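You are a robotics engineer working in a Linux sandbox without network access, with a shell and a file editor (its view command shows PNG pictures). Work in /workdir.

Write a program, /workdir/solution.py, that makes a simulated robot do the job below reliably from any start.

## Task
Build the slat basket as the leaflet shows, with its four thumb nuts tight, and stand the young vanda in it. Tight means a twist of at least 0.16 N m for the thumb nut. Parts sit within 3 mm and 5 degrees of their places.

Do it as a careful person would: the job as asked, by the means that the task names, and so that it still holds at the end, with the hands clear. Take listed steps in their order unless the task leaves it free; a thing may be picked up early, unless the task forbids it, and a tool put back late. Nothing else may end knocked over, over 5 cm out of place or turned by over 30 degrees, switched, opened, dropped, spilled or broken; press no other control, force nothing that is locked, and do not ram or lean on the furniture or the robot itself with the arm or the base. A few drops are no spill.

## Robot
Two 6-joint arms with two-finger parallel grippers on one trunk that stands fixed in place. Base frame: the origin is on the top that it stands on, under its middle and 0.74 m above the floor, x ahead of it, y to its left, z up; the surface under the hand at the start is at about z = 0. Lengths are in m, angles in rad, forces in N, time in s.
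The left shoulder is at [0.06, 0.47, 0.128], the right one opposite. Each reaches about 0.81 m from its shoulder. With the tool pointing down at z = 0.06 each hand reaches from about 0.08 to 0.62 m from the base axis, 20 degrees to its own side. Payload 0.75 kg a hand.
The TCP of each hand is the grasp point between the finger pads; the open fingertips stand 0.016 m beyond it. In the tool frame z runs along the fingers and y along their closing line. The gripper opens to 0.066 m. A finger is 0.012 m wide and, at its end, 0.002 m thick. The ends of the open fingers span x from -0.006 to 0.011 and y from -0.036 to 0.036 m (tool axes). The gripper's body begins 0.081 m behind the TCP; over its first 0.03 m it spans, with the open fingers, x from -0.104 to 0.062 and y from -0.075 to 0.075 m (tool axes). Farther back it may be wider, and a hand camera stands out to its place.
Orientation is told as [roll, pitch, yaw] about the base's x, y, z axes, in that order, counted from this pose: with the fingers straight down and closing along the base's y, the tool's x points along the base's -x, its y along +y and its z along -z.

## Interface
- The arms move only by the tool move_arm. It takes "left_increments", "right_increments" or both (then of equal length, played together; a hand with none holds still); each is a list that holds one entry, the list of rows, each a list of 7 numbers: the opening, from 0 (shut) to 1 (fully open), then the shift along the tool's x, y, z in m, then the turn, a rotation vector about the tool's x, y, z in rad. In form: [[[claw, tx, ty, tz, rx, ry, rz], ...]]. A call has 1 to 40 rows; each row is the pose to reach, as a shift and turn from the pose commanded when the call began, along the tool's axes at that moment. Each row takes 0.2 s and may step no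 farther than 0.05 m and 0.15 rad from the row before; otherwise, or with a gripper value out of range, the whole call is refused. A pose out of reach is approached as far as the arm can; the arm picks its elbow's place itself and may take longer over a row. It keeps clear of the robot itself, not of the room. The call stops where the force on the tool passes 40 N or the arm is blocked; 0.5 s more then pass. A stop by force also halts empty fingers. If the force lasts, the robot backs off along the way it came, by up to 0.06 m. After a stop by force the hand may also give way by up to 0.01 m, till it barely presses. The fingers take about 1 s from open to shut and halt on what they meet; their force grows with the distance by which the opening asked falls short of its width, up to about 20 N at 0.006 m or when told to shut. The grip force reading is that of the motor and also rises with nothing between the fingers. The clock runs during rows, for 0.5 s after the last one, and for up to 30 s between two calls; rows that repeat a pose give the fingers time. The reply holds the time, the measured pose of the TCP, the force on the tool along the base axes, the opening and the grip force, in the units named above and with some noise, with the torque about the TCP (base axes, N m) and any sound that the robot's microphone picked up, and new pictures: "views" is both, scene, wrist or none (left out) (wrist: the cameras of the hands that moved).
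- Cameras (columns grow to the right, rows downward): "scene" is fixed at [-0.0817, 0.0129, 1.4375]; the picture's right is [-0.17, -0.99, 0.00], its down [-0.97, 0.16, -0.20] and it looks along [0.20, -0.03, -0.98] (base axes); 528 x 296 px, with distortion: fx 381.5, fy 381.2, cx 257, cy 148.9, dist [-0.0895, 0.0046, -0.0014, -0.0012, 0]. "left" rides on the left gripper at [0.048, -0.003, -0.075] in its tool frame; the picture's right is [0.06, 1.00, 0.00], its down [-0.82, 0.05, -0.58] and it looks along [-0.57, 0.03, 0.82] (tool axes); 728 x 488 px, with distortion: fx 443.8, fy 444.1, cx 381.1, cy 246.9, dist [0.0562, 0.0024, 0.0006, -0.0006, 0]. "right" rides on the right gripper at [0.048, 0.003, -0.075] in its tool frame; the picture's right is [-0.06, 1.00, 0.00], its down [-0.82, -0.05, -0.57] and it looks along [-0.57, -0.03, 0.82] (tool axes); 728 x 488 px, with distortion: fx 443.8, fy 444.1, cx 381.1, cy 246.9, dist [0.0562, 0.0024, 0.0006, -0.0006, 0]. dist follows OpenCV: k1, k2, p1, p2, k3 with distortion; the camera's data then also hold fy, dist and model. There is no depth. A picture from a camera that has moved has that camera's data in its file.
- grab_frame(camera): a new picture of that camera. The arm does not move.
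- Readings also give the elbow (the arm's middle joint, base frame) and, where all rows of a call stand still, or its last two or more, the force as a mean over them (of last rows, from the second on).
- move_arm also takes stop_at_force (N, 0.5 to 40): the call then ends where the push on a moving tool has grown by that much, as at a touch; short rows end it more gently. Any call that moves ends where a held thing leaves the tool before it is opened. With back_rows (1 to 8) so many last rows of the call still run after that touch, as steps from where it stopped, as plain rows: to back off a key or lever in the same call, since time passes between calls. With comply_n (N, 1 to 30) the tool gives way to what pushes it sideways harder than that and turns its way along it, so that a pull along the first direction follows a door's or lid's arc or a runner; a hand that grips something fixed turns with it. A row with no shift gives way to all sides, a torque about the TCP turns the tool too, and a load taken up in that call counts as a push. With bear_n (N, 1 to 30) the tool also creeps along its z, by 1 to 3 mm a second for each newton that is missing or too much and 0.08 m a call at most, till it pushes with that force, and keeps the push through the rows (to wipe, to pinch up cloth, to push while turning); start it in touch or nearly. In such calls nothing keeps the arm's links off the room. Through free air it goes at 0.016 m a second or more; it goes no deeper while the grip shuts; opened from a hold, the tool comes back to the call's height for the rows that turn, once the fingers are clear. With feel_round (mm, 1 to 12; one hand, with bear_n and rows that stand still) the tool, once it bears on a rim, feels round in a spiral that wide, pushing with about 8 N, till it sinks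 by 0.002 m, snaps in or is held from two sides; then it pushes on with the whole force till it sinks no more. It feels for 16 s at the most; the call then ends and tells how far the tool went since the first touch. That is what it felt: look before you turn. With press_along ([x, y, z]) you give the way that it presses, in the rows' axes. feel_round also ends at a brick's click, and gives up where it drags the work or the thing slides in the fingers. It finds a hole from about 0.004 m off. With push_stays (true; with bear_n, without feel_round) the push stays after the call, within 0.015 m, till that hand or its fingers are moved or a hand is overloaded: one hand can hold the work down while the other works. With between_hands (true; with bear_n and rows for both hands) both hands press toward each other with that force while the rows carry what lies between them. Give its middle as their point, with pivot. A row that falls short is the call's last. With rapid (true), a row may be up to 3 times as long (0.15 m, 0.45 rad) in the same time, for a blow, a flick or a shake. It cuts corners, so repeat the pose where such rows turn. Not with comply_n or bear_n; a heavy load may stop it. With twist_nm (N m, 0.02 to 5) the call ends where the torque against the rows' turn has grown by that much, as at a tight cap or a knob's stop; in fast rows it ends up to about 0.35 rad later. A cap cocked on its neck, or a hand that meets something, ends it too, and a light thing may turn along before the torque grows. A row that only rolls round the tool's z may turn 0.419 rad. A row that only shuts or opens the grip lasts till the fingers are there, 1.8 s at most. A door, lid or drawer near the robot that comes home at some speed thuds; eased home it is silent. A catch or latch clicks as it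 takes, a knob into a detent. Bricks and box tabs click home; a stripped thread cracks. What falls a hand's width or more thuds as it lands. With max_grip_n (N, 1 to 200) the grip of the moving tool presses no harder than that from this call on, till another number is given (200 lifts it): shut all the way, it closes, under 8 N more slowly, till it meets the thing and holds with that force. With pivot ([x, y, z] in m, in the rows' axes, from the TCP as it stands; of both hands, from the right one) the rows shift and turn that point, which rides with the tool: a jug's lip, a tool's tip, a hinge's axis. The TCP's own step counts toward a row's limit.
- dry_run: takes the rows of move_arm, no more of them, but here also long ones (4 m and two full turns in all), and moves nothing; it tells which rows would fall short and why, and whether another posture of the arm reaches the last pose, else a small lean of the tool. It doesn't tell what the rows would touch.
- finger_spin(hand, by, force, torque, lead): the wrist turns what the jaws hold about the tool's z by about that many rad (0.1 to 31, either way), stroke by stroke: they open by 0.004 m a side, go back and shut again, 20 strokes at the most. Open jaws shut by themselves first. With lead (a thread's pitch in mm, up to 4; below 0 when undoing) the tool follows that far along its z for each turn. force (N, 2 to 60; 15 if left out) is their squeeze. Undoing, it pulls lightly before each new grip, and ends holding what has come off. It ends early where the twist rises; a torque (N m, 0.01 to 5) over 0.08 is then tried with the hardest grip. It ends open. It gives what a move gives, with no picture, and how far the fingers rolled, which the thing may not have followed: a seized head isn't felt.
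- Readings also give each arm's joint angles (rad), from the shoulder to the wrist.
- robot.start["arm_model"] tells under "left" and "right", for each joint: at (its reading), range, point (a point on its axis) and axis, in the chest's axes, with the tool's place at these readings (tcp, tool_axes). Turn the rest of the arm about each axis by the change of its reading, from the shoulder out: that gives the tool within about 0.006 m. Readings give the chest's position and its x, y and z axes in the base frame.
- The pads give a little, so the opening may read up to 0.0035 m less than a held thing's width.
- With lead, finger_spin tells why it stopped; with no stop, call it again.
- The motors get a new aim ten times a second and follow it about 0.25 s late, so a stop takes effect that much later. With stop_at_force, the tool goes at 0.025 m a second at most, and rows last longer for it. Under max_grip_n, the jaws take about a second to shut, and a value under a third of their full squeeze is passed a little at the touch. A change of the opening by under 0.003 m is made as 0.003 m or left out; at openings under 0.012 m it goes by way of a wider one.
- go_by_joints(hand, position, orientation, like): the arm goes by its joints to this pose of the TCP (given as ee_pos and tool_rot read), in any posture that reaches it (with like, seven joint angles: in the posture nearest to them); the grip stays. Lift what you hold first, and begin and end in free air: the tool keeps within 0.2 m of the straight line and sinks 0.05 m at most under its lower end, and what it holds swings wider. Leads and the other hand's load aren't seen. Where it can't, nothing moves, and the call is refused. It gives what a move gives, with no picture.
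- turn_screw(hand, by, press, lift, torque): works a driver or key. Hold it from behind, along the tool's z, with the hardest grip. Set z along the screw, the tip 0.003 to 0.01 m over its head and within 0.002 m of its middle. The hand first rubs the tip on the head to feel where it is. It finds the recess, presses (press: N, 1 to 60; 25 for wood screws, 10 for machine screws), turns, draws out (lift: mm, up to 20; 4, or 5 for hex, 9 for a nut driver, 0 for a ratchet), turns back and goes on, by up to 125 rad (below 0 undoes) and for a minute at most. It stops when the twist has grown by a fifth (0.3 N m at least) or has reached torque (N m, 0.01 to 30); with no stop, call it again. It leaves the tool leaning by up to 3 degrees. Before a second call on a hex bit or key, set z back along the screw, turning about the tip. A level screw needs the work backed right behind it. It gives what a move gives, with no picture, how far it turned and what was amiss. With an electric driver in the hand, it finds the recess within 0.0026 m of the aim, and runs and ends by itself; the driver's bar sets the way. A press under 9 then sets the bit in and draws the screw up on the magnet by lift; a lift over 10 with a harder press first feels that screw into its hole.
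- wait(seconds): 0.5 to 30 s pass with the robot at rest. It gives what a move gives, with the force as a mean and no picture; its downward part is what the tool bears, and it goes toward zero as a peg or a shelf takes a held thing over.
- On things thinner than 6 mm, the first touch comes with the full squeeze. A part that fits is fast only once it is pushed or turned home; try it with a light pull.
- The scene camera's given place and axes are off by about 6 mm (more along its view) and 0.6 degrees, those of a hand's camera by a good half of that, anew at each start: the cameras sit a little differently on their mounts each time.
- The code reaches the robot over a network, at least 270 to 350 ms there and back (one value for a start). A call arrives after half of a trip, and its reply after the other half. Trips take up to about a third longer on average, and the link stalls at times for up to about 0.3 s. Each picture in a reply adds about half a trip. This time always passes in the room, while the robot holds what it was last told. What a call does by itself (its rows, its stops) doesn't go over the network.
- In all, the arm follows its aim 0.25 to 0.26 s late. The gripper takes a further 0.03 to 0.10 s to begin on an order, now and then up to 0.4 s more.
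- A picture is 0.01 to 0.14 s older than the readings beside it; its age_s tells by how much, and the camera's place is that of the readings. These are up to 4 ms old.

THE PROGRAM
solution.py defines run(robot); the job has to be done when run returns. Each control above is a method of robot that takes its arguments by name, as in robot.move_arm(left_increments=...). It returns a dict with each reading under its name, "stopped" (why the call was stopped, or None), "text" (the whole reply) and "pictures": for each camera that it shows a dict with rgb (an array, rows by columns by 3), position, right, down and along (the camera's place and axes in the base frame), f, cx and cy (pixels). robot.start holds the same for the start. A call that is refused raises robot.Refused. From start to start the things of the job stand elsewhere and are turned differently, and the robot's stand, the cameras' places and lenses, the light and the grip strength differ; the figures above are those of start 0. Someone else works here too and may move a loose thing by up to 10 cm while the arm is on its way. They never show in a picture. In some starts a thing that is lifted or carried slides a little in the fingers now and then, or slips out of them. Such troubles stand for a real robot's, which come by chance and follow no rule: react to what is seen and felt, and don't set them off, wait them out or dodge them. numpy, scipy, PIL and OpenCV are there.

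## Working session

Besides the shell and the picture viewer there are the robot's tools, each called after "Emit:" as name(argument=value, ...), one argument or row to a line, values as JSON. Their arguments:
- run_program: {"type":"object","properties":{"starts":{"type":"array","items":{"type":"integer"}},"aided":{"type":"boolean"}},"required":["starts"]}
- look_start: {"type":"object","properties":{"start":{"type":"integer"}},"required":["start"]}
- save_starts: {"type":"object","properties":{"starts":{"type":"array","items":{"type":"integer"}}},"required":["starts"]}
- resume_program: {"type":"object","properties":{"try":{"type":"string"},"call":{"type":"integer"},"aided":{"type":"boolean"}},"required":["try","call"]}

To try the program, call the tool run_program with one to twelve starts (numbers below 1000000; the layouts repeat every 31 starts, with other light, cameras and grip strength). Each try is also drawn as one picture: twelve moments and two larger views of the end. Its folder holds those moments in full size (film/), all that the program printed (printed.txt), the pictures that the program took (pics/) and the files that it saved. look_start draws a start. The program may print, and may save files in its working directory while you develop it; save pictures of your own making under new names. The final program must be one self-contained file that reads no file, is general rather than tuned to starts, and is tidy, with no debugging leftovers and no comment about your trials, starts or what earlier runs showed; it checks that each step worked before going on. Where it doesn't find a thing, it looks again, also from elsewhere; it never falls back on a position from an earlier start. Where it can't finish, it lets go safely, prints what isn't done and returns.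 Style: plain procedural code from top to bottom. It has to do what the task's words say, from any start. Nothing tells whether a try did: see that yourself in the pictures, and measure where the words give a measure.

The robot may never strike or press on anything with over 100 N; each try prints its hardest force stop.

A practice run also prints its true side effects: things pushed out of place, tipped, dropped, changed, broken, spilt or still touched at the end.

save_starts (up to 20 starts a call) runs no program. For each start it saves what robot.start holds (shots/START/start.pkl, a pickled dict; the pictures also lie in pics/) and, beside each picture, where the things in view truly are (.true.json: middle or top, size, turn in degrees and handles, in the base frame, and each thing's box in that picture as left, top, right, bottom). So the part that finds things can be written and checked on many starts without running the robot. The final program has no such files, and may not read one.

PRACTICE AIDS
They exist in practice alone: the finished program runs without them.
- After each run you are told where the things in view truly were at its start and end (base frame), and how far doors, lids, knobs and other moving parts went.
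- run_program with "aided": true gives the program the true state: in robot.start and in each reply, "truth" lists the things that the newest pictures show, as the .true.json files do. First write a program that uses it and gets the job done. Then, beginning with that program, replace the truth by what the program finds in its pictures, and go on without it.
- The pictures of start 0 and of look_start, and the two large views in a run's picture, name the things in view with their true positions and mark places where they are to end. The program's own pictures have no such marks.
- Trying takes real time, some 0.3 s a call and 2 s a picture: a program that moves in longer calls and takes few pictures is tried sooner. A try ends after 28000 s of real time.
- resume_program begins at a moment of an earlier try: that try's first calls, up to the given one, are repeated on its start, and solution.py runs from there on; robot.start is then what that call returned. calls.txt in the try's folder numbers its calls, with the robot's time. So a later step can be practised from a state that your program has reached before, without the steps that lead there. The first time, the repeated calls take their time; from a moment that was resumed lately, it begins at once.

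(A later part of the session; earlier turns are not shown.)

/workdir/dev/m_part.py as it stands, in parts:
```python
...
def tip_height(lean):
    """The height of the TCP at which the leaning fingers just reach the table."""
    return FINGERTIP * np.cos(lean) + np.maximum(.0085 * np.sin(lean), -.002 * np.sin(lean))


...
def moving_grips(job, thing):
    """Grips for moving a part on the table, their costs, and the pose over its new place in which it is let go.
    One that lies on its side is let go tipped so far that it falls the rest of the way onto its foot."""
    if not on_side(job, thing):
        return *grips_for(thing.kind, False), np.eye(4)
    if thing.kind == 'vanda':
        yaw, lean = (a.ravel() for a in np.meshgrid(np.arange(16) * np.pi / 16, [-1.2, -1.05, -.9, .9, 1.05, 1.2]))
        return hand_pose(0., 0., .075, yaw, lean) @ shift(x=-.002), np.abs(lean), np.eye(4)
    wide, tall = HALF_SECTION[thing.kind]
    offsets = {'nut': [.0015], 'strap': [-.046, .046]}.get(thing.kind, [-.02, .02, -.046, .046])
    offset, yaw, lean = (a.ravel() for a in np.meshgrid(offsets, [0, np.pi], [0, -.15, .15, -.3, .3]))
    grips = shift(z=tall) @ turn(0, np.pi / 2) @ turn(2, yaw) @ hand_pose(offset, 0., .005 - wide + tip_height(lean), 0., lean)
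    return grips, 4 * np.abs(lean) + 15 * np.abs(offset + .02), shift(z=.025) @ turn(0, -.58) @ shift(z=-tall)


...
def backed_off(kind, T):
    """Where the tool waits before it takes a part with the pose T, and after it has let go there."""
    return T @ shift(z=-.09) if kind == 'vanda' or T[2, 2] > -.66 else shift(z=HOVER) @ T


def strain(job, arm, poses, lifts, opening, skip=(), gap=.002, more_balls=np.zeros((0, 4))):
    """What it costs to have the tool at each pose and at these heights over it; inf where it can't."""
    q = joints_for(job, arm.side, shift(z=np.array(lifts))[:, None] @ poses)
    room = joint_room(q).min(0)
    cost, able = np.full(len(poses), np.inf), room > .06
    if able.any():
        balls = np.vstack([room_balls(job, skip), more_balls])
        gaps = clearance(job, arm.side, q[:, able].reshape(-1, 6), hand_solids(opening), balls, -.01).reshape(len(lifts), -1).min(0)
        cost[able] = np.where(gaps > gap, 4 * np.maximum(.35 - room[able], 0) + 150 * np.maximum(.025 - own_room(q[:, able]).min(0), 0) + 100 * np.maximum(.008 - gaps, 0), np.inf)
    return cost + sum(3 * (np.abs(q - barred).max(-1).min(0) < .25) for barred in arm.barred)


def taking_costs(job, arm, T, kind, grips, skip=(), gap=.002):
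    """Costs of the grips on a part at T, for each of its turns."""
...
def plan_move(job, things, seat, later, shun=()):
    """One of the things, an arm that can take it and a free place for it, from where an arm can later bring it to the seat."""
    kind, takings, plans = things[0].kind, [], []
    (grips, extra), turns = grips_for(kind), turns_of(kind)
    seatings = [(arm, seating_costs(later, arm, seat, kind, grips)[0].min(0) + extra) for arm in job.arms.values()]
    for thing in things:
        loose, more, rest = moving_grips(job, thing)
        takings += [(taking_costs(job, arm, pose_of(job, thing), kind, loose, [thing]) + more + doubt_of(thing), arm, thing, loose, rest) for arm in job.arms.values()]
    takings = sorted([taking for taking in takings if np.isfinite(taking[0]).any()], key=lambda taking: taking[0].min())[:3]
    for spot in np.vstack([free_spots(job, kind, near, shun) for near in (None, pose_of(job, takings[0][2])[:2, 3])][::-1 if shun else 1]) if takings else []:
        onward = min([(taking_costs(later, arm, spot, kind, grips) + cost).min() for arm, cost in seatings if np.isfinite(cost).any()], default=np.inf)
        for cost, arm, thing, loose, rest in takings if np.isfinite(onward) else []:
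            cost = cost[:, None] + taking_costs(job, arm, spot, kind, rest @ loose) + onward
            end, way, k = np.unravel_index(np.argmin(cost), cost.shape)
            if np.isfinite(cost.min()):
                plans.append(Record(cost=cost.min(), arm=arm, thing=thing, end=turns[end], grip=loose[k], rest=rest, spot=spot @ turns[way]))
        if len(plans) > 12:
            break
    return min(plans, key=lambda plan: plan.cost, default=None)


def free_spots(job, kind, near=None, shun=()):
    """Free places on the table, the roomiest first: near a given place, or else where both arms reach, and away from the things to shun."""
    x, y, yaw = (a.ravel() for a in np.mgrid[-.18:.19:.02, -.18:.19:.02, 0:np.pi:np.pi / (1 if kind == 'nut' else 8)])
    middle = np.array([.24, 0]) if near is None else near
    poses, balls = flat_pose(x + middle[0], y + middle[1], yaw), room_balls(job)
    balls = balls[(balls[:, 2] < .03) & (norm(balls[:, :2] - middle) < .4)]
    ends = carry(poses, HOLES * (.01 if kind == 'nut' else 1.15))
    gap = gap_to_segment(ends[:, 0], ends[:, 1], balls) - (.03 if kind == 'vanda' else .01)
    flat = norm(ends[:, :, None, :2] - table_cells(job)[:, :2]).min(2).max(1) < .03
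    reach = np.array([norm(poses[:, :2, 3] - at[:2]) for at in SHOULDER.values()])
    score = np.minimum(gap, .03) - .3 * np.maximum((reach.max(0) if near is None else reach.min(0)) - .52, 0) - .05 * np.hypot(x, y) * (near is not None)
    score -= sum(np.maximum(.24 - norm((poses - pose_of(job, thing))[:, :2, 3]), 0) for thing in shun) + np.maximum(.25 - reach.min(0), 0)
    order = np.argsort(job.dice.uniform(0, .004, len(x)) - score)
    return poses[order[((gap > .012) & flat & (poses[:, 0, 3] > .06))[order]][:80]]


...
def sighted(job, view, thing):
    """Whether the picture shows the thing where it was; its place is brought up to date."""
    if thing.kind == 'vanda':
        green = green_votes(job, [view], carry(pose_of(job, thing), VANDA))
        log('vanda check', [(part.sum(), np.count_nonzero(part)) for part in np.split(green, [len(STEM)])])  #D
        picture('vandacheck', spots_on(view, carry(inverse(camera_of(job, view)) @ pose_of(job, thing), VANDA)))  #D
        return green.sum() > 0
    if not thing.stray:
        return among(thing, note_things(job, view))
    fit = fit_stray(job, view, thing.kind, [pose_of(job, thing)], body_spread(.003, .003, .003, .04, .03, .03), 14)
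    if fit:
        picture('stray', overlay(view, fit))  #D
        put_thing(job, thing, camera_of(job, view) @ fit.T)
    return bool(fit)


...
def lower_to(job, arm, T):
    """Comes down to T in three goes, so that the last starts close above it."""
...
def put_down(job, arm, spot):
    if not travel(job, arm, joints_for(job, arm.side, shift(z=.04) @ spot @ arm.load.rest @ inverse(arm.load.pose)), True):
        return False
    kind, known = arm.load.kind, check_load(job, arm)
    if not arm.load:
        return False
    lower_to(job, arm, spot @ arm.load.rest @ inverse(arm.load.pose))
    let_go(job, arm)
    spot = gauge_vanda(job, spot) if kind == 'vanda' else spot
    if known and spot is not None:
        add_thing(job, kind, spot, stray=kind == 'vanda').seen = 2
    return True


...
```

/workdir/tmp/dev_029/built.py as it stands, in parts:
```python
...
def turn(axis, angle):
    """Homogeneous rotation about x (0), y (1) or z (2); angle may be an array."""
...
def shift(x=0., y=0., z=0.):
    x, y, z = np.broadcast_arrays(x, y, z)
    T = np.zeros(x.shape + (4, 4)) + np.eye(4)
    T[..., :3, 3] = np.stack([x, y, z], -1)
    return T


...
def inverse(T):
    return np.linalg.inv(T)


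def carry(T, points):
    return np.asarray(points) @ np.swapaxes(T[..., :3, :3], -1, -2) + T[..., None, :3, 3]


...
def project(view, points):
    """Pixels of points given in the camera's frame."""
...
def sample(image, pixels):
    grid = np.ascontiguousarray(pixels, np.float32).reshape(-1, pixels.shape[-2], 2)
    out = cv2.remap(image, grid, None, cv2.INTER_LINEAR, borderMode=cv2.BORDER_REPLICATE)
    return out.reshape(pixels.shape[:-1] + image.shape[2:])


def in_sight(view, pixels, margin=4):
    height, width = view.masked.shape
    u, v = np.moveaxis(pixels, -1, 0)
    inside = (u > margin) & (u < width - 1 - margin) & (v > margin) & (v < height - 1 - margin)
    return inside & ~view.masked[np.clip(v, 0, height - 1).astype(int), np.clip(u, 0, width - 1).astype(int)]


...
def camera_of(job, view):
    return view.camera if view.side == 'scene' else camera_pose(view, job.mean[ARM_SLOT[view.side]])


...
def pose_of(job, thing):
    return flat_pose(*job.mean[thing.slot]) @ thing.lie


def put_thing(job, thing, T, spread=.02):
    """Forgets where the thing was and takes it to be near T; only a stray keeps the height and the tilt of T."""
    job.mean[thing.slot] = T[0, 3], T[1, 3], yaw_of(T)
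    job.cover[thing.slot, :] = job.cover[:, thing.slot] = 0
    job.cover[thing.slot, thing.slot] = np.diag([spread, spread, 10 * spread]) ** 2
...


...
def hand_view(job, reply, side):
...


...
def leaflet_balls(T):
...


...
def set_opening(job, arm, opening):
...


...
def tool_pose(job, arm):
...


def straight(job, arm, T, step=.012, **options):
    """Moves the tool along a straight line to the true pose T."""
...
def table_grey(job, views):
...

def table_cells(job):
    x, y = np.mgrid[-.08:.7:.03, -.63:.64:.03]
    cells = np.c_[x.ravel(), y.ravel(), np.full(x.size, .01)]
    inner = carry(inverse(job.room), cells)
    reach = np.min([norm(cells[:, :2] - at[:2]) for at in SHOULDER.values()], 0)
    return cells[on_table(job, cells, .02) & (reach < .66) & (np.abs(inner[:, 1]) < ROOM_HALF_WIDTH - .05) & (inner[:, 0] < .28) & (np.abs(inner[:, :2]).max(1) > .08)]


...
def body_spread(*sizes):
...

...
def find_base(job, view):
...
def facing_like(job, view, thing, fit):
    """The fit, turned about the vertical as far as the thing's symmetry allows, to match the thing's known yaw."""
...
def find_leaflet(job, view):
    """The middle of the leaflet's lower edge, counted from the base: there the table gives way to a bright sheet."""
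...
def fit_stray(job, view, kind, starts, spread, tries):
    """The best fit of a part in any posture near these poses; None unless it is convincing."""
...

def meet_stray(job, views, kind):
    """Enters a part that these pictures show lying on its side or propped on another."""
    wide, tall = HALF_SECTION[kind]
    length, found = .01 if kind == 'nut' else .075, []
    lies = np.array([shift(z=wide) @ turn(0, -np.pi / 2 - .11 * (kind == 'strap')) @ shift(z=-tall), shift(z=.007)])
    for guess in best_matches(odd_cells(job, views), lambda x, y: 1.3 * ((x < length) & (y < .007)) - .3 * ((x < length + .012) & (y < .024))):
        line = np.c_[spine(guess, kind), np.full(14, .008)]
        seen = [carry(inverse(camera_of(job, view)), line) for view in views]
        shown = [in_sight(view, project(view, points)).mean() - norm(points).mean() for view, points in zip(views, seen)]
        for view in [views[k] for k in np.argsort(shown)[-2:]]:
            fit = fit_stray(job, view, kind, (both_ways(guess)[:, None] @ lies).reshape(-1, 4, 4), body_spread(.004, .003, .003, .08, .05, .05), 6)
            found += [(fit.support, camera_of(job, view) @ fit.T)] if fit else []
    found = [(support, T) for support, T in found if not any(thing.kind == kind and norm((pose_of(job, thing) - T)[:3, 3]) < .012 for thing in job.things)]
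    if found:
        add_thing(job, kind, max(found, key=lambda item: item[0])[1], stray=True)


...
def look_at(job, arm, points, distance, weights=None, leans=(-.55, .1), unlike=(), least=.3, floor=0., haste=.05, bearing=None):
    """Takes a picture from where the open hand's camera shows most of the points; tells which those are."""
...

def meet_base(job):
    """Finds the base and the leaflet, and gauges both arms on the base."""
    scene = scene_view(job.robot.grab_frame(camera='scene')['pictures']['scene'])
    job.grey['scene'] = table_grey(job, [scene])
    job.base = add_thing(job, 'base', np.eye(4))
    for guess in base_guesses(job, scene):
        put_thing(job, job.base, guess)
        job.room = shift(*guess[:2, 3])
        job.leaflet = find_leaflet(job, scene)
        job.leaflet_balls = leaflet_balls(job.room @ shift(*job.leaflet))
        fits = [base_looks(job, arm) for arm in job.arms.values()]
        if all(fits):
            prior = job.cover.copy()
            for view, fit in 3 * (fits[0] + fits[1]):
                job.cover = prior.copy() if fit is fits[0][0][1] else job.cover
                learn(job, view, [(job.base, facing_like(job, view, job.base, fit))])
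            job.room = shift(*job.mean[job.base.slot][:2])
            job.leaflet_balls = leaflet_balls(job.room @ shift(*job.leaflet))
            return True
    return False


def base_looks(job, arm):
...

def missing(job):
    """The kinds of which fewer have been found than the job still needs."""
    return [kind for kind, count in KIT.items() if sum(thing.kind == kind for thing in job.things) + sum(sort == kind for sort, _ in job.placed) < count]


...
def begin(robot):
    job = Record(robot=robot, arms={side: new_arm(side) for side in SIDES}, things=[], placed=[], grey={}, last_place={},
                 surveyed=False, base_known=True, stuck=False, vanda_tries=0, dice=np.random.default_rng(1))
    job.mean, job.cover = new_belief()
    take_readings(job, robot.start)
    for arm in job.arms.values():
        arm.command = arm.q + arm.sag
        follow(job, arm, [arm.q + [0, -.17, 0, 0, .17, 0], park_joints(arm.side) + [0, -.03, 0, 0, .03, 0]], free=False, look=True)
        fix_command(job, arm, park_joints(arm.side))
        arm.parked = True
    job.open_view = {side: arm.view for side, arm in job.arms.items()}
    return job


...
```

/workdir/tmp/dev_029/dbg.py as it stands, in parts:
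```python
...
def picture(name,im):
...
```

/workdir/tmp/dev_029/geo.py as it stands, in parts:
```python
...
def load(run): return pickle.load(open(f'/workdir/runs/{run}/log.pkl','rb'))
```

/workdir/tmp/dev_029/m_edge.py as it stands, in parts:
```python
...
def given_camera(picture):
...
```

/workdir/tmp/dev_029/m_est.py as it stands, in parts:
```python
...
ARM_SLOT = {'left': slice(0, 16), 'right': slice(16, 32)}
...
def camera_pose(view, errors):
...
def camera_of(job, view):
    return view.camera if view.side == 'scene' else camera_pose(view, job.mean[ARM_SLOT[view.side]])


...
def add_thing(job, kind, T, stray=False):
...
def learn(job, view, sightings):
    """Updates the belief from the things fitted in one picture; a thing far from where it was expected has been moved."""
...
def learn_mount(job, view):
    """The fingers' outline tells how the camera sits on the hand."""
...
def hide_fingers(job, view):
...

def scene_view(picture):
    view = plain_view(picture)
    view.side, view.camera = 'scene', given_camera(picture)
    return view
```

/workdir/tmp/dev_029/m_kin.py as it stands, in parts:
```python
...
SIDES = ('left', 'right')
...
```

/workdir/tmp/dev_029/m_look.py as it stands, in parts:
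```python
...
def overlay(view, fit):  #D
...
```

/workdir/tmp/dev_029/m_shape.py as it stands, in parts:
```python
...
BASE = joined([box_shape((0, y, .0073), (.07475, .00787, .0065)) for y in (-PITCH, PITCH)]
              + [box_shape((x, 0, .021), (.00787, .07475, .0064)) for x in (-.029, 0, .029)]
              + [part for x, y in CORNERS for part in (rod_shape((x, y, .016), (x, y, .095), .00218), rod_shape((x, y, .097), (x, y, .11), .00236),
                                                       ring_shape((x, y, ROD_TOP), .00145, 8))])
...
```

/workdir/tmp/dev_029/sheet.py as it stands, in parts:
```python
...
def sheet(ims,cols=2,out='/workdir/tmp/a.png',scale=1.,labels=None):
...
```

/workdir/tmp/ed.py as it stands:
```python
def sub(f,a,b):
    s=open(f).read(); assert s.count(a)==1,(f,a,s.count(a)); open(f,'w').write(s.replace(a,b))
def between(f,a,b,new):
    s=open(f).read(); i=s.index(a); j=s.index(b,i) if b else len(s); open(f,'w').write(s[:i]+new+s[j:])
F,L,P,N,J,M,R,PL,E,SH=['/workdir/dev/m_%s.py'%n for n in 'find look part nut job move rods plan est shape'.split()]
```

```bash
cd /workdir; cat dev/m_shape.py; sed -n 60,167p dev/m_edge.py; cat dev/ds.py; python3 dev/ds.py 029_start54 a 0234_stray 0251_stray 0239_held 0240_held
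```

```text
from m_edge import *

# ---------------------------------------------------------------- the kit

PITCH = .06            # half the distance between two rods
SLAT_TALL, STRAP_TALL, NUT_TALL, ROD_TOP, FLOOR_TOP = .014, .0025, .012, .111, .028
HOOP = np.array([[-28, 0, 2.5], [-18.2, 0, 50], [-11.5, 0, 57.5], [11.5, 0, 57.5], [18.2, 0, 50], [28, 0, 2.5]]) / 1000
CORNERS = np.array([[-1, -1], [-1, 1], [1, -1], [1, 1]]) * PITCH

SLAT = (joined([box_shape((0, 0, .0073), (.075, .008, .0067))]
               + [ring_shape((x, 0, z), r, 16) for x in (-PITCH, PITCH) for z, r in ((.0127, .003), (SLAT_TALL, .0043))])[0],
        np.array([[0, 0, .0066, .075, .008, .0062]]))
STRAP = joined([box_shape((0, 0, .0015), (.075, .008, .001))] + [ring_shape((x, 0, .0024), .0032, 16) for x in (-PITCH, PITCH)]
               + [rod_shape(HOOP[k], HOOP[k + 1], .0018) for k in (0, 2, 4)] + [(np.zeros((0, 13)), np.array([[0, 0, .056, .017, .0018, .003]]))])
NUT = (joined([ring_shape((0, 0, NUT_TALL), .0113, 48), ring_shape((0, 0, NUT_TALL), .0025, 16)])[0], np.array([[0, 0, .0058, .0085, .0085, .0058]]))
BASE = joined([box_shape((0, y, .0073), (.07475, .00787, .0065)) for y in (-PITCH, PITCH)]
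              + [box_shape((x, 0, .021), (.00787, .07475, .0064)) for x in (-.029, 0, .029)]
              + [part for x, y in CORNERS for part in (rod_shape((x, y, .016), (x, y, .095), .00218), rod_shape((x, y, .097), (x, y, .11), .00236),
                                                       ring_shape((x, y, ROD_TOP), .00145, 8))])
LEAVES = np.array([[78, 5, 139, 108, 149], [-70, -9, 147, 115, 156], [62, -5, 154, 122, 159], [-54, 1, 163, 128, 168],     # tip, then the
                   [45, 4, 168, 135, 170], [-36, 0, 181, 142, 180], [27, 2, 187, 148, 184], [-19, 1, 196, 152, 189]]) / 1000  # heights of foot and bend
STEM = np.linspace([0, 0, .06], [0, 0, .11], 20)
VANDA = np.vstack([STEM] + [(1 - t) ** 2 * np.array([0, 0, foot]) + 2 * t * (1 - t) * np.array([.4 * x, .4 * y, bend]) + t * t * np.array([x, y, z])
                            for x, y, z, foot, bend in LEAVES for t in np.linspace(.35, .95, 7)])
VANDA_BOXES = np.array([[0, 0, .025, .028, .028, .028], [0, 0, .09, .008, .008, .04], [0, 0, .16, .07, .016, .035]])
SHAPES = {'pale': SLAT, 'dark': SLAT, 'strap': STRAP, 'nut': NUT, 'base': BASE}

# ---------------------------------------------------------------- the hand as its camera sees it

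MOUNT = {'left': twist_pose([.04784, -.00279, -.07441, -.4904, -.462, 1.4594]),
         'right': twist_pose([.04786, .00298, -.07361, -.4693, -.4985, 1.5744])}
FINGER_OUTLINE = {-1: np.array([[17.46, 22.26, -30], [8.65, -.03, 16.75], [-1.38, -.35, 15.81], [-18.28, 4.42, -30]]) / 1000,
                  1: np.array([[17.16, 23.29, -30], [8.41, .46, 17.13], [-1.47, 0, 15.84], [-18.48, 4.83, -30]]) / 1000}
KNUCKLE = np.array([[30.5, 3, -50], [30.5, 32, -50], [-25, 32, -50], [-25, 5, -50]]) / 1000


def on_finger(points, sign, width):
    return (points + [0, width / 2, 0]) * [1, sign, 1]


def finger_shape(width):
    rows = []
    for sign, outline in FINGER_OUTLINE.items():
        points = on_finger(outline, sign, width)
        rows += [line_rows(a + .08 * (b - a), b - .08 * (b - a), step=.001) for a, b in zip(points, points[1:])]
    return np.vstack(rows), np.zeros((0, 6))


def finger_mask(view, mount, width):
    mask = np.zeros(view.masked.shape, np.uint8)
    for sign, outline in FINGER_OUTLINE.items():
        wedge = np.vstack([outline, outline[[0, 3]] + .4 * (outline[[0, 3]] - outline[[1, 2]])])
        for corners in (wedge, KNUCKLE):
            points = np.vstack([np.linspace(a, b, 8) for a, b in zip(corners, np.roll(corners, 1, 0))])
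            pixels = project(view, carry(inverse(mount), on_finger(points, sign, width)))
            cv2.fillConvexPoly(mask, cv2.convexHull(pixels.round().astype(np.int32)), 1)
    return cv2.dilate(mask, np.ones((9, 9), np.uint8)) > 0


def pixel_rays(view, pixels):
    xy = (np.asarray(pixels, float) - view.centre) / view.focal
    ray = np.concatenate([xy, np.ones(xy.shape[:-1] + (1,))], -1)
    for _ in range(5):
        ray[..., :2] += xy - (project(view, ray) - view.centre) / view.focal
    return ray


def on_plane(camera, rays, z):
    way = rays @ camera[:3, :3].T
    return camera[:3, 3] + way * ((z - camera[2, 3]) / np.minimum(way[..., 2:], -1e-3))


def sample(image, pixels):
    grid = np.ascontiguousarray(pixels, np.float32).reshape(-1, pixels.shape[-2], 2)
    out = cv2.remap(image, grid, None, cv2.INTER_LINEAR, borderMode=cv2.BORDER_REPLICATE)
    return out.reshape(pixels.shape[:-1] + image.shape[2:])


def in_sight(view, pixels, margin=4):
    height, width = view.masked.shape
    u, v = np.moveaxis(pixels, -1, 0)
    inside = (u > margin) & (u < width - 1 - margin) & (v > margin) & (v < height - 1 - margin)
    return inside & ~view.masked[np.clip(v, 0, height - 1).astype(int), np.clip(u, 0, width - 1).astype(int)]


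def behind_boxes(boxes, eye, points):
    way = eye - points
    way = np.where(np.abs(way) < 1e-9, 1e-9, way)[:, None]
    middle, half = boxes[:, :3] - points[:, None], np.abs(boxes[:, 3:] - .0003) / np.abs(way)
    enter, leave = (middle / way - half).max(-1), (middle / way + half).min(-1)
    return ((enter < leave) & (leave > 0) & (enter < 1)).any(1)


def visible_edges(view, shape, T, screens=()):
    """Points, pixels and picture normals of the edges in view; T and the screens' poses are in the camera's frame."""
    rows, boxes = shape
    eye = inverse(T)[:3, 3]
    sight = eye - rows[:, :3]
    aside = np.cross(rows[:, 3:6], sight)
    points = rows[:, :3] + rows[:, 12:] * aside / norm(aside)[:, None]
    facing = np.maximum((rows[:, 6:9] * sight).sum(1), (rows[:, 9:12] * sight).sum(1))
    seen = carry(T, points)
    pixels = project(view, seen)
    keep = ((facing > 0) | ~rows[:, 6:12].any(1)) & (seen[:, 2] > .02) & in_sight(view, pixels) & (norm(aside) > .2 * norm(sight))
    for other, pose in [(boxes, T), *screens]:
        back = inverse(pose)
        keep[keep] = ~behind_boxes(other, back[:3, 3], carry(back, seen[keep]))
    tangent = project(view, carry(T, points[keep] + 1e-4 * rows[keep, 3:6])) - pixels[keep]
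    return points[keep], pixels[keep], tangent[:, ::-1] * [-1, 1] / (norm(tangent)[:, None] + 1e-12)


def edge_peaks(view, pixels, normals, reach):
    """Offsets along the normals and weights of the four strongest edges near each pixel."""
    line = pixels[:, None] + np.arange(-reach - 2, reach + 3)[:, None] * normals[:, None]
    profile = sum(sample(view.lab, line + k * normals[:, None, ::-1] * [-1, 1]) for k in (-1.5, 0, 1.5)) / 3
    slope = norm(profile[:, 2:] - profile[:, :-2]) / 2
    a, b, c = slope[:, :-2], slope[:, 1:-1], slope[:, 2:]
    offset = np.arange(-reach, reach + 1) + np.clip(.5 * (a - c) / (a - 2 * b + c - 1e-9), -.5, .5)
    strength = np.where((b >= a) & (b > c) & in_sight(view, line[:, 2:-2], 2), b, 0)
    best = np.argsort(-strength, 1)[:, :4]
    return np.take_along_axis(offset, best, 1), np.clip((np.take_along_axis(strength, best, 1) - .9) / 5, 0, 1)


def edge_motion(view, T, points, normals):
    """Pixels that each edge moves along its normal for a twist of the body."""
    seen = carry(T, points)
    push = normals * view.focal / seen[:, 2:]
    push = np.c_[push, -(push * seen[:, :2]).sum(1) / seen[:, 2]] @ T[:3, :3]
    return np.c_[push, np.cross(points, push)]


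def fit_edges(view, shape, start, spread, screens=(), reach=10):
    """Fits a shape's pose in the camera's frame to the picture's edges, from start with the covariance spread."""
    T, stiffness = start, np.linalg.inv(spread)
    for width in ([reach] if reach > 12 else []) + [min(reach, 8), 4, 3]:
        points, pixels, normals = visible_edges(view, shape, T, screens)
        if len(points) < 12:
            return None
        offset, strength = edge_peaks(view, pixels, normals, width)
        target = (pixels * normals).sum(1)[:, None] + offset
        for blur in np.geomspace(max(.5 * width, 1.), max(.2 * width, .8), 5) if width > 3 else (.8, .7, .7):
            miss = target - (project(view, carry(T, points)) * normals).sum(1)[:, None]
            weight = strength * np.exp(-.5 * (miss / blur) ** 2)
            weight /= weight.sum(1, keepdims=True) + .12
            J = edge_motion(view, T, points, normals) / max(blur, 1.)
            information, pull = J.T @ (J * weight.sum(1)[:, None]), J.T @ (weight * miss).sum(1) / max(blur, 1.)
            step = np.linalg.solve(information + stiffness, pull - stiffness @ pose_twist(inverse(start) @ T))
            T = T @ twist_pose(step)
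    cover = np.linalg.inv(information + np.diag([1e3] * 3 + [10] * 3))
    matched = ((np.abs(miss) < 1.1) & (strength > .08)).any(1)
    return Record(T=T, count=len(points), support=matched.mean(), matched=matched, points=points,
                  offset=cover @ (pull - information @ step), cover=cover, spread=np.linalg.inv(information + stiffness))


def plain_view(picture):
    lab = cv2.cvtColor(picture['rgb'].astype(np.float32) / 255, cv2.COLOR_RGB2Lab)
    return Record(rgb=picture['rgb'], lab=cv2.GaussianBlur(lab * np.float32([1, 1.3, 1.3]), (0, 0), .7),
                  focal=np.array([picture['f'], picture.get('fy', picture['f'])]), centre=np.array([picture['cx'], picture['cy']]),
                  dist=picture.get('dist', [0] * 5), masked=np.zeros(lab.shape[:2], bool))


def given_camera(picture):
    T = shift(*picture['position'])
    T[:3, :3] = Rotation.from_matrix(np.array([picture['right'], picture['down'], picture['along']]).T).as_matrix()
    return T
# sheet of debug pictures: ds.py run out pattern...
import sys,glob,cv2; sys.path.insert(0,'/workdir/dev')
from sheet import sheet
fs=[f for p in sys.argv[3:] for f in sorted(glob.glob(f'/workdir/runs/{sys.argv[1]}/dbg_*{p}*.jpg'))]
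ims=[cv2.imread(f)[...,::-1].copy() for f in fs]
sheet(ims,2 if len(ims)<=4 else 3,f'/workdir/tmp/{sys.argv[2]}.png',labels=[f.split('dbg_')[1][:-4] for f in fs],scale=1 if len(ims)<=4 else .7)
```

View /workdir/tmp/a.png

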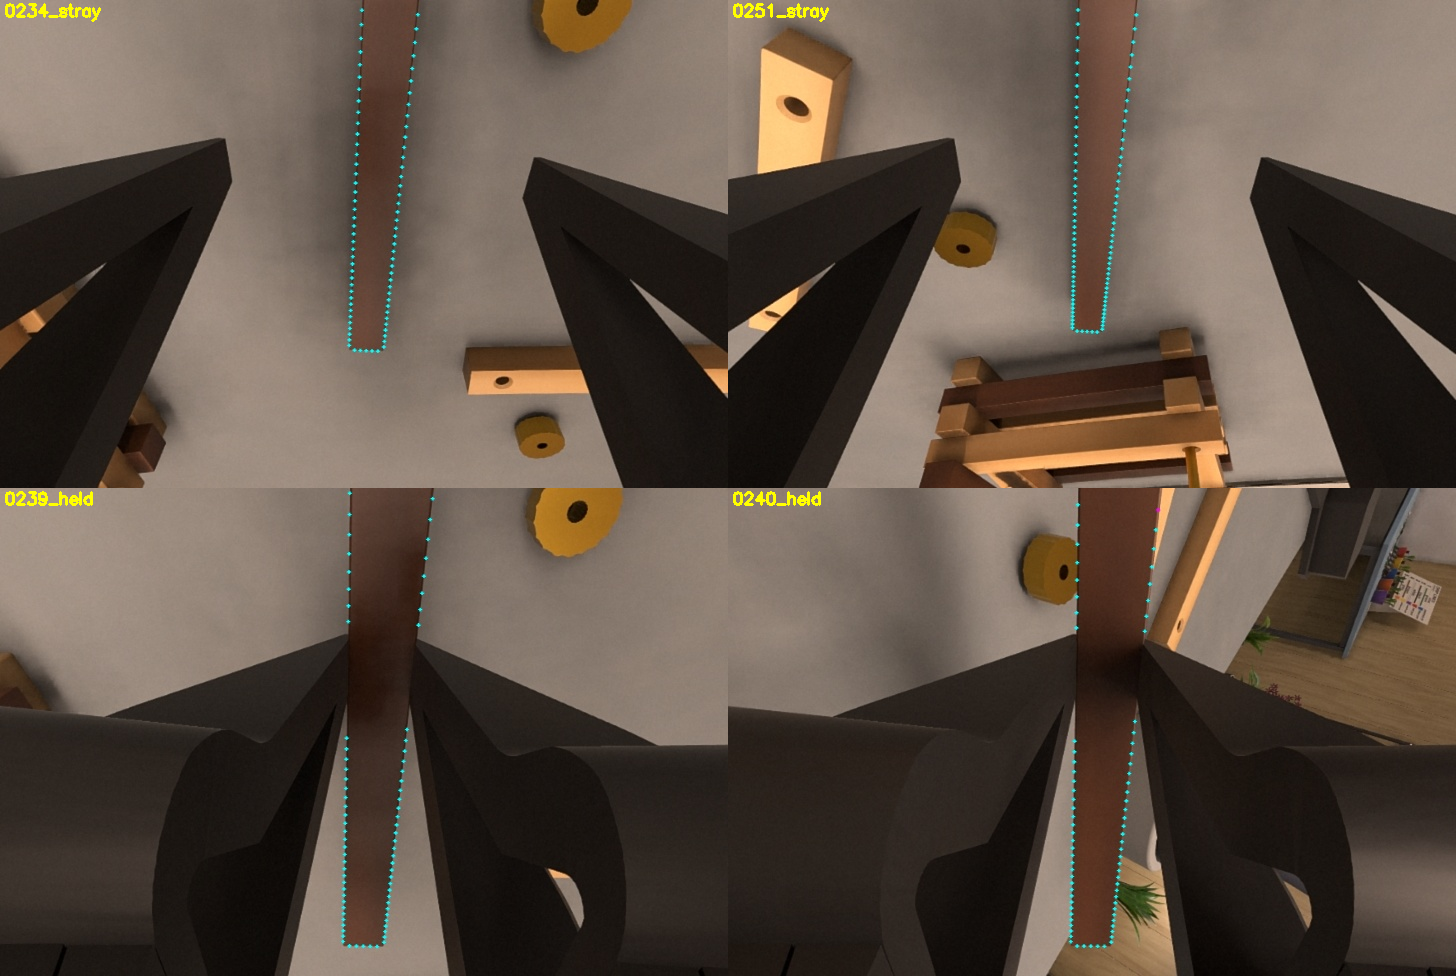

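```bash
cd /workdir; python3 - <<'E'
import sys; sys.path.insert(0,'/workdir/tmp')
from ed import *
# righting
sub(P,"One that lies on its side is let go tipped so far that it falls the rest of the way onto its foot.","One that lies on its side is set down on an edge, tipped so far that it falls the rest of the way onto its foot.")
sub(P,".005 - wide + tip_height(lean)",".008 - wide + tip_height(lean)")
sub(P,"shift(z=.025) @ turn(0, -.58) @ shift(z=-tall)","shift(y=wide) @ turn(0, -.75) @ shift(y=-wide)")
sub(P,"if kind == 'vanda' or T[2, 2] > -.66 else","if kind == 'vanda' else")
sub(P,"""def strain(job""",'''def drawn_back(rest):
    """Where the opened fingers go from a part set down tipped, so as to help it over."""
    return shift(0, *np.array([-.022, .004]) * rest[1, 2]) @ rest


def strain(job''')
sub(P,"cost = cost[:, None] + taking_costs(job, arm, spot, kind, rest @ loose) + onward","cost = cost[:, None] + np.max([taking_costs(job, arm, spot, kind, T @ loose) for T in [rest] + [drawn_back(rest)] * bool(rest[1, 2])], 0) + onward")
sub(P,"""    lower_to(job, arm, spot @ arm.load.rest @ inverse(arm.load.pose))
    let_go""","""    lower_to(job, arm, spot @ arm.load.rest @ inverse(arm.load.pose))
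    if arm.load.rest[1, 2]:
        set_opening(job, arm, arm.width + .007)
        straight(job, arm, spot @ drawn_back(arm.load.rest) @ inverse(arm.load.pose), .005, free=False)
    let_go""")
sub(P,"""    fit = fit_stray(job, view, thing.kind, [pose_of(job, thing)], body_spread(.003, .003, .003, .04, .03, .03), 14)
    if fit:
        picture('stray', overlay(view, fit))  #D
        put_thing(job, thing, camera_of(job, view) @ fit.T)
""","""    fit = fit_stray(job, view, thing.kind, [pose_of(job, thing)], body_spread(.003, .003, .003, .04, .03, .03), 14)
    if fit:
        picture('stray', overlay(view, fit))  #D
        put_thing(job, thing, grounded(job, view, fit))
""")
sub(F,"def meet_stray(",'''def grounded(job, view, fit, kind):
    """The fitted pose; one that nearly touches the table is slid along the line of sight till it does."""
    camera = camera_of(job, view)
    T = camera @ fit.T
    low, sight = carry(T, SHAPES[kind][0][:, :3])[:, 2].min(), carry(T, fit.points).mean(0) - camera[:3, 3]
    return shift(*-sight * low / sight[2] * (low < .0105)) @ T


def meet_stray(''')
sub(P,"grounded(job, view, fit))","grounded(job, view, fit, thing.kind))")
sub(F,"found += [(fit.support, camera_of(job, view) @ fit.T)] if fit else []","found += [(fit.support, grounded(job, view, fit, kind))] if fit else []")
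E
sed -n 1,58p dev/m_edge.py; cat dev/lab.py | head -70; cat tmp/labsol.py; cat dev/dbg.py
```

```text
from m_kin import *

# ---------------------------------------------------------------- shapes for edge fitting
# A shape is rows of edge samples (point, tangent, the two face normals, a rod's signed radius)
# and the boxes (middle, half size) that hide what lies behind them.


def edge_rows(points, tangents, first=(0, 0, 0), second=(0, 0, 0), radius=0.):
    return np.hstack([np.broadcast_to(np.asarray(a, float), (len(points), 3)) for a in (points, tangents, first, second)]
                     + [np.full((len(points), 1), radius)])


def line_rows(a, b, *rest, step=.0025, **more):
    a, b = np.array(a, float), np.array(b, float)
    count = max(2, int(norm(b - a) / step))
    return edge_rows(a + (np.arange(count)[:, None] + .5) / count * (b - a), (b - a) / norm(b - a), *rest, **more)


def box_shape(middle, half):
    rows, axes = [], np.eye(3)
    for a in range(3):
        b, c = (a + 1) % 3, (a + 2) % 3
        for i, j in ((1, 1), (1, -1), (-1, 1), (-1, -1)) * (half[a] > .002):
            corner, along = middle + i * half[b] * axes[b] + j * half[c] * axes[c], (half[a] - .001) * axes[a]
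            rows.append(line_rows(corner - along, corner + along, i * axes[b], j * axes[c], step=.003 if half[a] > .02 else .002))
    return np.vstack(rows), np.array([[*middle, *half]])


def rod_shape(a, b, radius):
    return np.vstack([line_rows(a, b, radius=r) for r in (radius, -radius)]), np.zeros((0, 6))


def ring_shape(middle, radius, count, face=1, wall=0):
    angle = np.arange(count) * 2 * np.pi / count
    out = np.c_[np.cos(angle), np.sin(angle), 0 * angle]
    return edge_rows(middle + radius * out, np.cross([0, 0, 1], out), (0, 0, face), wall * out), np.zeros((0, 6))


def joined(shapes):
    return tuple(np.vstack(part) for part in zip(*shapes))


def moved_shape(shape, T, step=1):
    """The shape moved by T, whose turn is a multiple of a right angle, with every step-th of its edge samples."""
    rows, boxes, R = shape[0][::step], shape[1], T[:3, :3]
    return (np.hstack([carry(T, rows[:, :3]), (rows[:, 3:12].reshape(-1, 3) @ R.T).reshape(-1, 9), rows[:, 12:]]),
            np.hstack([carry(T, boxes[:, :3]), np.abs(boxes[:, 3:] @ R.T)]))


# ---------------------------------------------------------------- pictures

def project(view, points):
    """Pixels of points given in the camera's frame."""
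    xy = points[..., :2] / np.maximum(points[..., 2:], 1e-4)
    x, y = np.moveaxis(np.clip(xy, -3, 3), -1, 0)
    k1, k2, p1, p2, k3 = view.dist
    r = x * x + y * y
    gain = 1 + r * (k1 + r * (k2 + r * k3))
from m_job import *
import dbg,exp,m_nut,m_move,m_part,rec
def truth(job,names=('strap','vanda'),low=.06):
    T=job.robot.grab_frame(camera='scene').get('truth') or []
    return [(t['name'][:6],np.array(t['centre'])*1000,t['yaw'],t['tilt']) for t in T if any(n in t['name'] for n in names) and t['centre'][2]>low]
def run(robot):
    rec.LIMIT[0]=900
    job=dbg.resume(robot,'020_start0',389); take_readings(job,job.robot.start)
    for t in job.things:
        if t.kind=='vanda': t.stray=True; van=t
    arm=job.arms['left']; middle=arm.q[5]-.88; holder=job.arms['right']
    arm.opening=NUT_OPEN; roll(job,arm,middle)
    relax(job,holder); straight(job,holder,shift(z=.04)@tool_pose(job,holder),.008,free=False)
    set_opening(job,arm,NUT_OPEN); straight(job,arm,shift(z=.03)@tool_pose(job,arm)); base_may_have_moved(job,.003)
    job.placed=STEPS[:15]; job.vanda_tries=-9
    old=m_nut.gauge_vanda
    def g(*a):
        T=old(*a); log('   truth',truth(job)); return T
    m_nut.gauge_vanda=g
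    for name in ('set_opening','straight'):
        def wrapf(f,name):
            def h(job,arm,*a,**k):
                r=f(job,arm,*a,**k); T=tool_pose(job,arm)
                log('      ',name,'tool',T[:3,3]*1000,T[:3,1]*100,'w',arm.width*1000,'F',arm.force,truth(job,('vanda',))); return r
            return h
        f=wrapf(getattr(m_move,name),name)
        for m in (m_part,m_nut): setattr(m,name,f)
    ok=set_part(job,*STEPS[-1]); log('VANDA done',ok)
import sys,traceback; sys.path.insert(0,'/workdir/dev')
import dbg,lab
def run(robot):
    try: lab.run(robot)
    except Exception:
        dbg.log(traceback.format_exc()); print('EXC',traceback.format_exc()[-200:])
import pickle,time,os,numpy as np
np.set_printoptions(suppress=True,linewidth=220,precision=1)
S=dict(robot=None,f=None)
def fmt(a):
    return f'{a:.2f}' if isinstance(a,(float,np.floating)) else str(a)
def log(*a):
    r=S['robot']
    if r is None: print(*map(fmt,a)); return
    if S['f'] is None: S['f']=open('dbg.txt','w')
    print(r.n-1,f"{r.last['t']:.0f}s",*map(fmt,a),file=S['f'],flush=True)
def checkpoint(job,tag):
    r=S['robot']
    if r is None: return
    rob=job.robot; job.robot=None; views={s:a.view for s,a in job.arms.items()}
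    pickle.dump(job,open(f'job_{r.n-1:04d}_{tag}.pkl','wb')); job.robot=rob
    log('CHECKPOINT',tag,'cpu',round(time.process_time()),'real',round(time.time()-r.t0),*[x for a in job.arms.values() for x in (a.sag*1000,a.play*1000)])
def picture(name,im):
    import cv2; r=S['robot']
    cv2.imwrite(f'dbg_{r.n-1 if r else 0:04d}_{name}.jpg',im[...,::-1])
def resume(robot,run,call):
    """loads the checkpoint of that call"""
    import glob; from rec import Rec
    robot=Rec(robot); robot.n=call+1; S['robot']=robot
    job=pickle.load(open(glob.glob(f'/workdir/runs/{run}/job_{call:04d}_*.pkl')[0],'rb')); job.robot=robot
    for a in job.arms.values():
        if not hasattr(a,'barred'): a.barred=[]
    for k,v in dict(last_place={},stuck=False,vanda_tries=0,base_known=True).items():
        if not hasattr(job,k): setattr(job,k,v)
    for t in job.things:
        if not hasattr(t,'lie'): t.lie=np.eye(4); t.stray=False
    return job
```

```bash
cd /workdir; python3 - <<'E'
import sys; sys.path.insert(0,'/workdir/tmp')
from ed import *
between(F,"def find_leaflet(","# ---------------------------------------------------------------- finding the vanda by",'''def find_leaflet(job, views):
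    """The middle of the leaflet's lower edge, counted from the base: there the table gives way to a bright sheet. None if there is no such edge."""
    x, y = np.mgrid[.1:.3:.003, -.39:.39:.003]
    rise, count = 0, 0
    for view in views:
        pixels = project(view, carry(inverse(camera_of(job, view)) @ shift(*job.mean[job.base.slot][:2]), np.dstack([x, y, 0 * x])))
        light, seen = np.log(sample(view.lab[..., 0], pixels) + 5), in_sight(view, pixels)
        rise, count = rise + (seen[4:] & seen[:-4]) * (np.clip(light[4:] - light[:-4], 0, .1) / .05 - 1), count + (seen[4:] & seen[:-4])
    inside = np.abs(np.arange(-85, 86)[None] * .003) < LEAFLET_HALF_WIDTH
    score = cv2.filter2D(np.float32(rise / (count + .3)), -1, np.float32(2 * inside - 1) / inside.size) * (np.abs(y[0]) < .13)
    row, column = np.unravel_index(np.argmax(score), score.shape)
    log('leaflet', x[row + 2, 0] * 1000, y[0, column] * 1000, score.max(), np.sort(score.max(1))[-8], len(views))  #D
    return np.array([x[row + 2, 0], y[0, column]]) if score.max() > .2 else None


''')
E
cat > tmp/lf1.py <<'E'
import sys,pickle,glob; sys.path.insert(0,'/workdir/dev')
from m_job import *
for run in sorted(glob.glob('/workdir/runs/02[689]_start*')):
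    js=sorted(glob.glob(run+'/job_*_p0.pkl'))
    if not js: continue
    job=pickle.load(open(js[0],'rb')); views=[]
    with open(run+'/log.pkl','rb') as f:
        for k in range(int(js[0].split('job_')[1][:4])):
            n,kw,r=pickle.load(f)
            if k>5:
                for s in SIDES:
                    if s in r.get('pictures',{}): views.append(hand_view(job,r,s))
    print(run[-11:],'old',job.leaflet*1000,end=' ')
    find_leaflet(job,views[:6]); print(' '*30,end=''); find_leaflet(job,views)
E
python3 tmp/lf1.py
```

```text
026_start32 old [193.  -6.] leaflet 196.00 -12.00 0.81 0.18 6
                              leaflet 193.00 0.00 0.74 0.23 18
026_start33 old [190.   3.] leaflet 190.00 0.00 0.85 0.17 6
                              leaflet 193.00 0.00 0.83 0.10 18
026_start34 old [190. -18.] leaflet 190.00 -27.00 0.79 0.03 6
                              leaflet 190.00 -27.00 0.65 0.02 20
026_start35 old [196.  48.] leaflet 193.00 9.00 0.78 0.13 6
                              leaflet 190.00 6.00 0.71 0.08 30
026_start36 old [196.   6.] leaflet 190.00 -3.00 0.86 -0.00 6
                              leaflet 190.00 3.00 0.89 -0.00 18
026_start37 old [190.   9.] leaflet 190.00 -3.00 0.72 -0.00 6
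                              leaflet 190.00 -3.00 0.75 0.01 16
026_start38 old [190.   0.] leaflet 190.00 3.00 0.81 0.04 6
                              leaflet 190.00 6.00 0.88 -0.00 17
026_start39 old [187.  -3.] leaflet 190.00 0.00 0.85 -0.00 6
                              leaflet 190.00 3.00 0.87 -0.00 18
026_start40 old [190.   3.] leaflet 190.00 -9.00 0.83 -0.00 6
                              leaflet 190.00 -3.00 0.79 -0.00 23
026_start41 old [196. -24.] leaflet 193.00 3.00 0.82 0.00 6
                              leaflet 190.00 3.00 0.85 -0.00 17
026_start42 old [193.  15.] leaflet 196.00 9.00 0.78 -0.00 6
                              leaflet 196.00 15.00 0.81 -0.00 21
026_start43 old [190.  -3.] leaflet 193.00 0.00 0.85 0.02 6
                              leaflet 193.00 9.00 0.80 -0.00 19
029_start44 old [190.   3.] leaflet 193.00 3.00 0.83 -0.00 6
                              leaflet 190.00 -3.00 0.78 -0.00 20
029_start45 old [187.   3.] leaflet 190.00 9.00 0.81 0.05 6
                              leaflet 190.00 3.00 0.84 -0.00 19
029_start46 old [193.  21.] leaflet 196.00 24.00 0.83 0.05 6
                              leaflet 196.00 24.00 0.89 -0.00 18
029_start47 old [190.   3.] leaflet 190.00 6.00 0.82 -0.00 6
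                              leaflet 193.00 3.00 0.85 -0.00 16
029_start48 old [184.  12.] leaflet 187.00 15.00 0.84 0.04 6
                              leaflet 187.00 9.00 0.89 0.02 22
029_start49 old [190.   6.] leaflet 193.00 9.00 0.71 0.03 6
                              leaflet 193.00 3.00 0.63 -0.00 19
029_start50 old [190.   6.] leaflet 190.00 0.00 0.83 0.00 6
                              leaflet 193.00 0.00 0.86 -0.00 17
029_start51 old [187.  -6.] leaflet 190.00 -9.00 0.81 0.00 6
                              leaflet 190.00 -3.00 0.85 -0.00 18
029_start52 old [208.  39.] leaflet 190.00 3.00 0.79 -0.00 6
                              leaflet 190.00 6.00 0.79 -0.00 27
029_start53 old [238.   0.] leaflet 190.00 3.00 0.82 0.06 6
                              leaflet 190.00 3.00 0.83 -0.00 22
029_start54 old [187.   9.] leaflet 190.00 21.00 0.84 -0.00 6
                              leaflet 190.00 15.00 0.82 -0.00 23
```

```bash
cd /workdir; python3 - <<'E'
import sys; sys.path.insert(0,'/workdir/tmp')
from ed import *
sub(F," there the table gives way to a bright sheet. None if there is no such edge."," there the table gives way to a bright sheet; and how clear that is.")
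sub(F,"return np.array([x[row + 2, 0], y[0, column]]) if score.max() > .2 else None","return np.array([x[row + 2, 0], y[0, column]]), score.max()")
sub(F,"inverse(camera_of(job, view)) @ shift(*job.mean[job.base.slot][:2]), np.dstack","inverse(camera_of(job, view)) @ base_frame(job), np.dstack")
sub(F,"def find_leaflet(",'''def base_frame(job):
    return shift(*job.mean[job.base.slot][:2])


def find_leaflet(''')
between(L,"def meet_base(job):","def missing(job):",'''def base_looks(job, arm, points, distance, count, bearing=None):
    """Pictures of the points from different sides, till that many show the base; gives those with their fits."""
    poses, views, fits = [], [], []
    while len(fits) < count and len(poses) < len(fits) + 3:
        if look_at(job, arm, points, distance, leans=(-.5, .3), unlike=poses, floor=ABOVE_ALL, bearing=bearing) is None:
            break
        poses, views = poses + [tool_pose(job, arm)], views + [arm.view]
        learn_mount(job, arm.view)
        job.grey[arm.side] = table_grey(job, views)
        hide_fingers(job, arm.view)
        fit = find_base(job, arm.view)
        log('base look', arm.side, *(fit and (fit.count, fit.support, (camera_of(job, arm.view) @ fit.T)[:3, 3] * 1000) or ()))  #D
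        picture('base', overlay(arm.view, fit) if fit else arm.view.rgb)  #D
        fits += [(arm.view, fit)] * bool(fit)
    return fits


def patch(x_range, y_range):
    x, y = np.meshgrid(np.arange(*x_range, .03), np.arange(*y_range, .03))
    return np.c_[x.ravel(), y.ravel(), np.full(x.size, .01)]


def meet_base(job):
    """Finds the base where both arms reach, gauges the arms on it and finds the leaflet; till then the hands keep short of the room's back."""
    for arm in 2 * list(job.arms.values()):
        for view, fit in base_looks(job, arm, patch((.2, .51), (-.27, .28)), .48, 1, 0.):
            job.things = []
            job.base = add_thing(job, 'base', camera_of(job, view) @ fit.T)
            job.room = shift(x=-.1) @ base_frame(job)
            left, right = [base_looks(job, each, carry(pose_of(job, job.base), BASE[0][::9, :3]), .38, 3) for each in job.arms.values()]
            if left and right:
                prior = job.cover.copy()
                for _ in range(3):
                    job.cover = prior.copy()
                    for seen, found in left + right:
                        learn(job, seen, [(job.base, facing_like(job, seen, job.base, found))])
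                log('base', job.mean[job.base.slot] * 1000, *[np.degrees(job.mean[ARM_SLOT[s]][:6]) for s in SIDES])  #D
                meet_leaflet(job, [view] + [seen for seen, _ in left + right])
                return True
    return False


def meet_leaflet(job, views):
    for arm in 2 * list(job.arms.values()):
        job.leaflet, clearness = find_leaflet(job, views)
        if clearness < .5 and look_at(job, arm, carry(base_frame(job), patch((.1, .3), (-.27, .28))), .48, floor=ABOVE_ALL, bearing=0.) is not None:
            views.append(arm.view)
    job.room = base_frame(job)
    job.leaflet_balls = leaflet_balls(job.room @ shift(*job.leaflet))


''')
sub(F,"""    x, y = np.mgrid[-.08:.7:.03, -.63:.64:.03]
    cells = np.c_[x.ravel(), y.ravel(), np.full(x.size, .01)]
""","""    cells = patch((-.08, .7), (-.63, .64))
""")
between(L,"def patch(","def meet_base(","")
sub(F,"def table_cells(job):",'''def patch(x_range, y_range):
    x, y = np.meshgrid(np.arange(*x_range, .03), np.arange(*y_range, .03))
    return np.c_[x.ravel(), y.ravel(), np.full(x.size, .01)]


def table_cells(job):''')
sub(E,"return view.camera if view.side == 'scene' else camera_pose(","return camera_pose(")
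between(E,"\n\ndef scene_view(",None,"")
between('/workdir/dev/m_edge.py',"\n\ndef given_camera(",None,"")
sub(J,"grey={}, last_place={},\n","grey={}, last_place={}, room=shift(x=.15), leaflet_balls=np.zeros((0, 4)),\n")
E
tail -12 dev/m_est.py; grep -n "scene\|given_camera" dev/m_*.py
```

```text
    return False


def hand_view(job, reply, side):
    view = plain_view(reply['pictures'][side])
    view.side, view.q, view.width = side, solve_joints(side, read_pose(reply, side)), reply[side + '_grip_width']
    hide_fingers(job, view)
    return view


def hide_fingers(job, view):
    view.masked = finger_mask(view, camera_mount(view.side, job.mean[ARM_SLOT[view.side]]), view.width)
```

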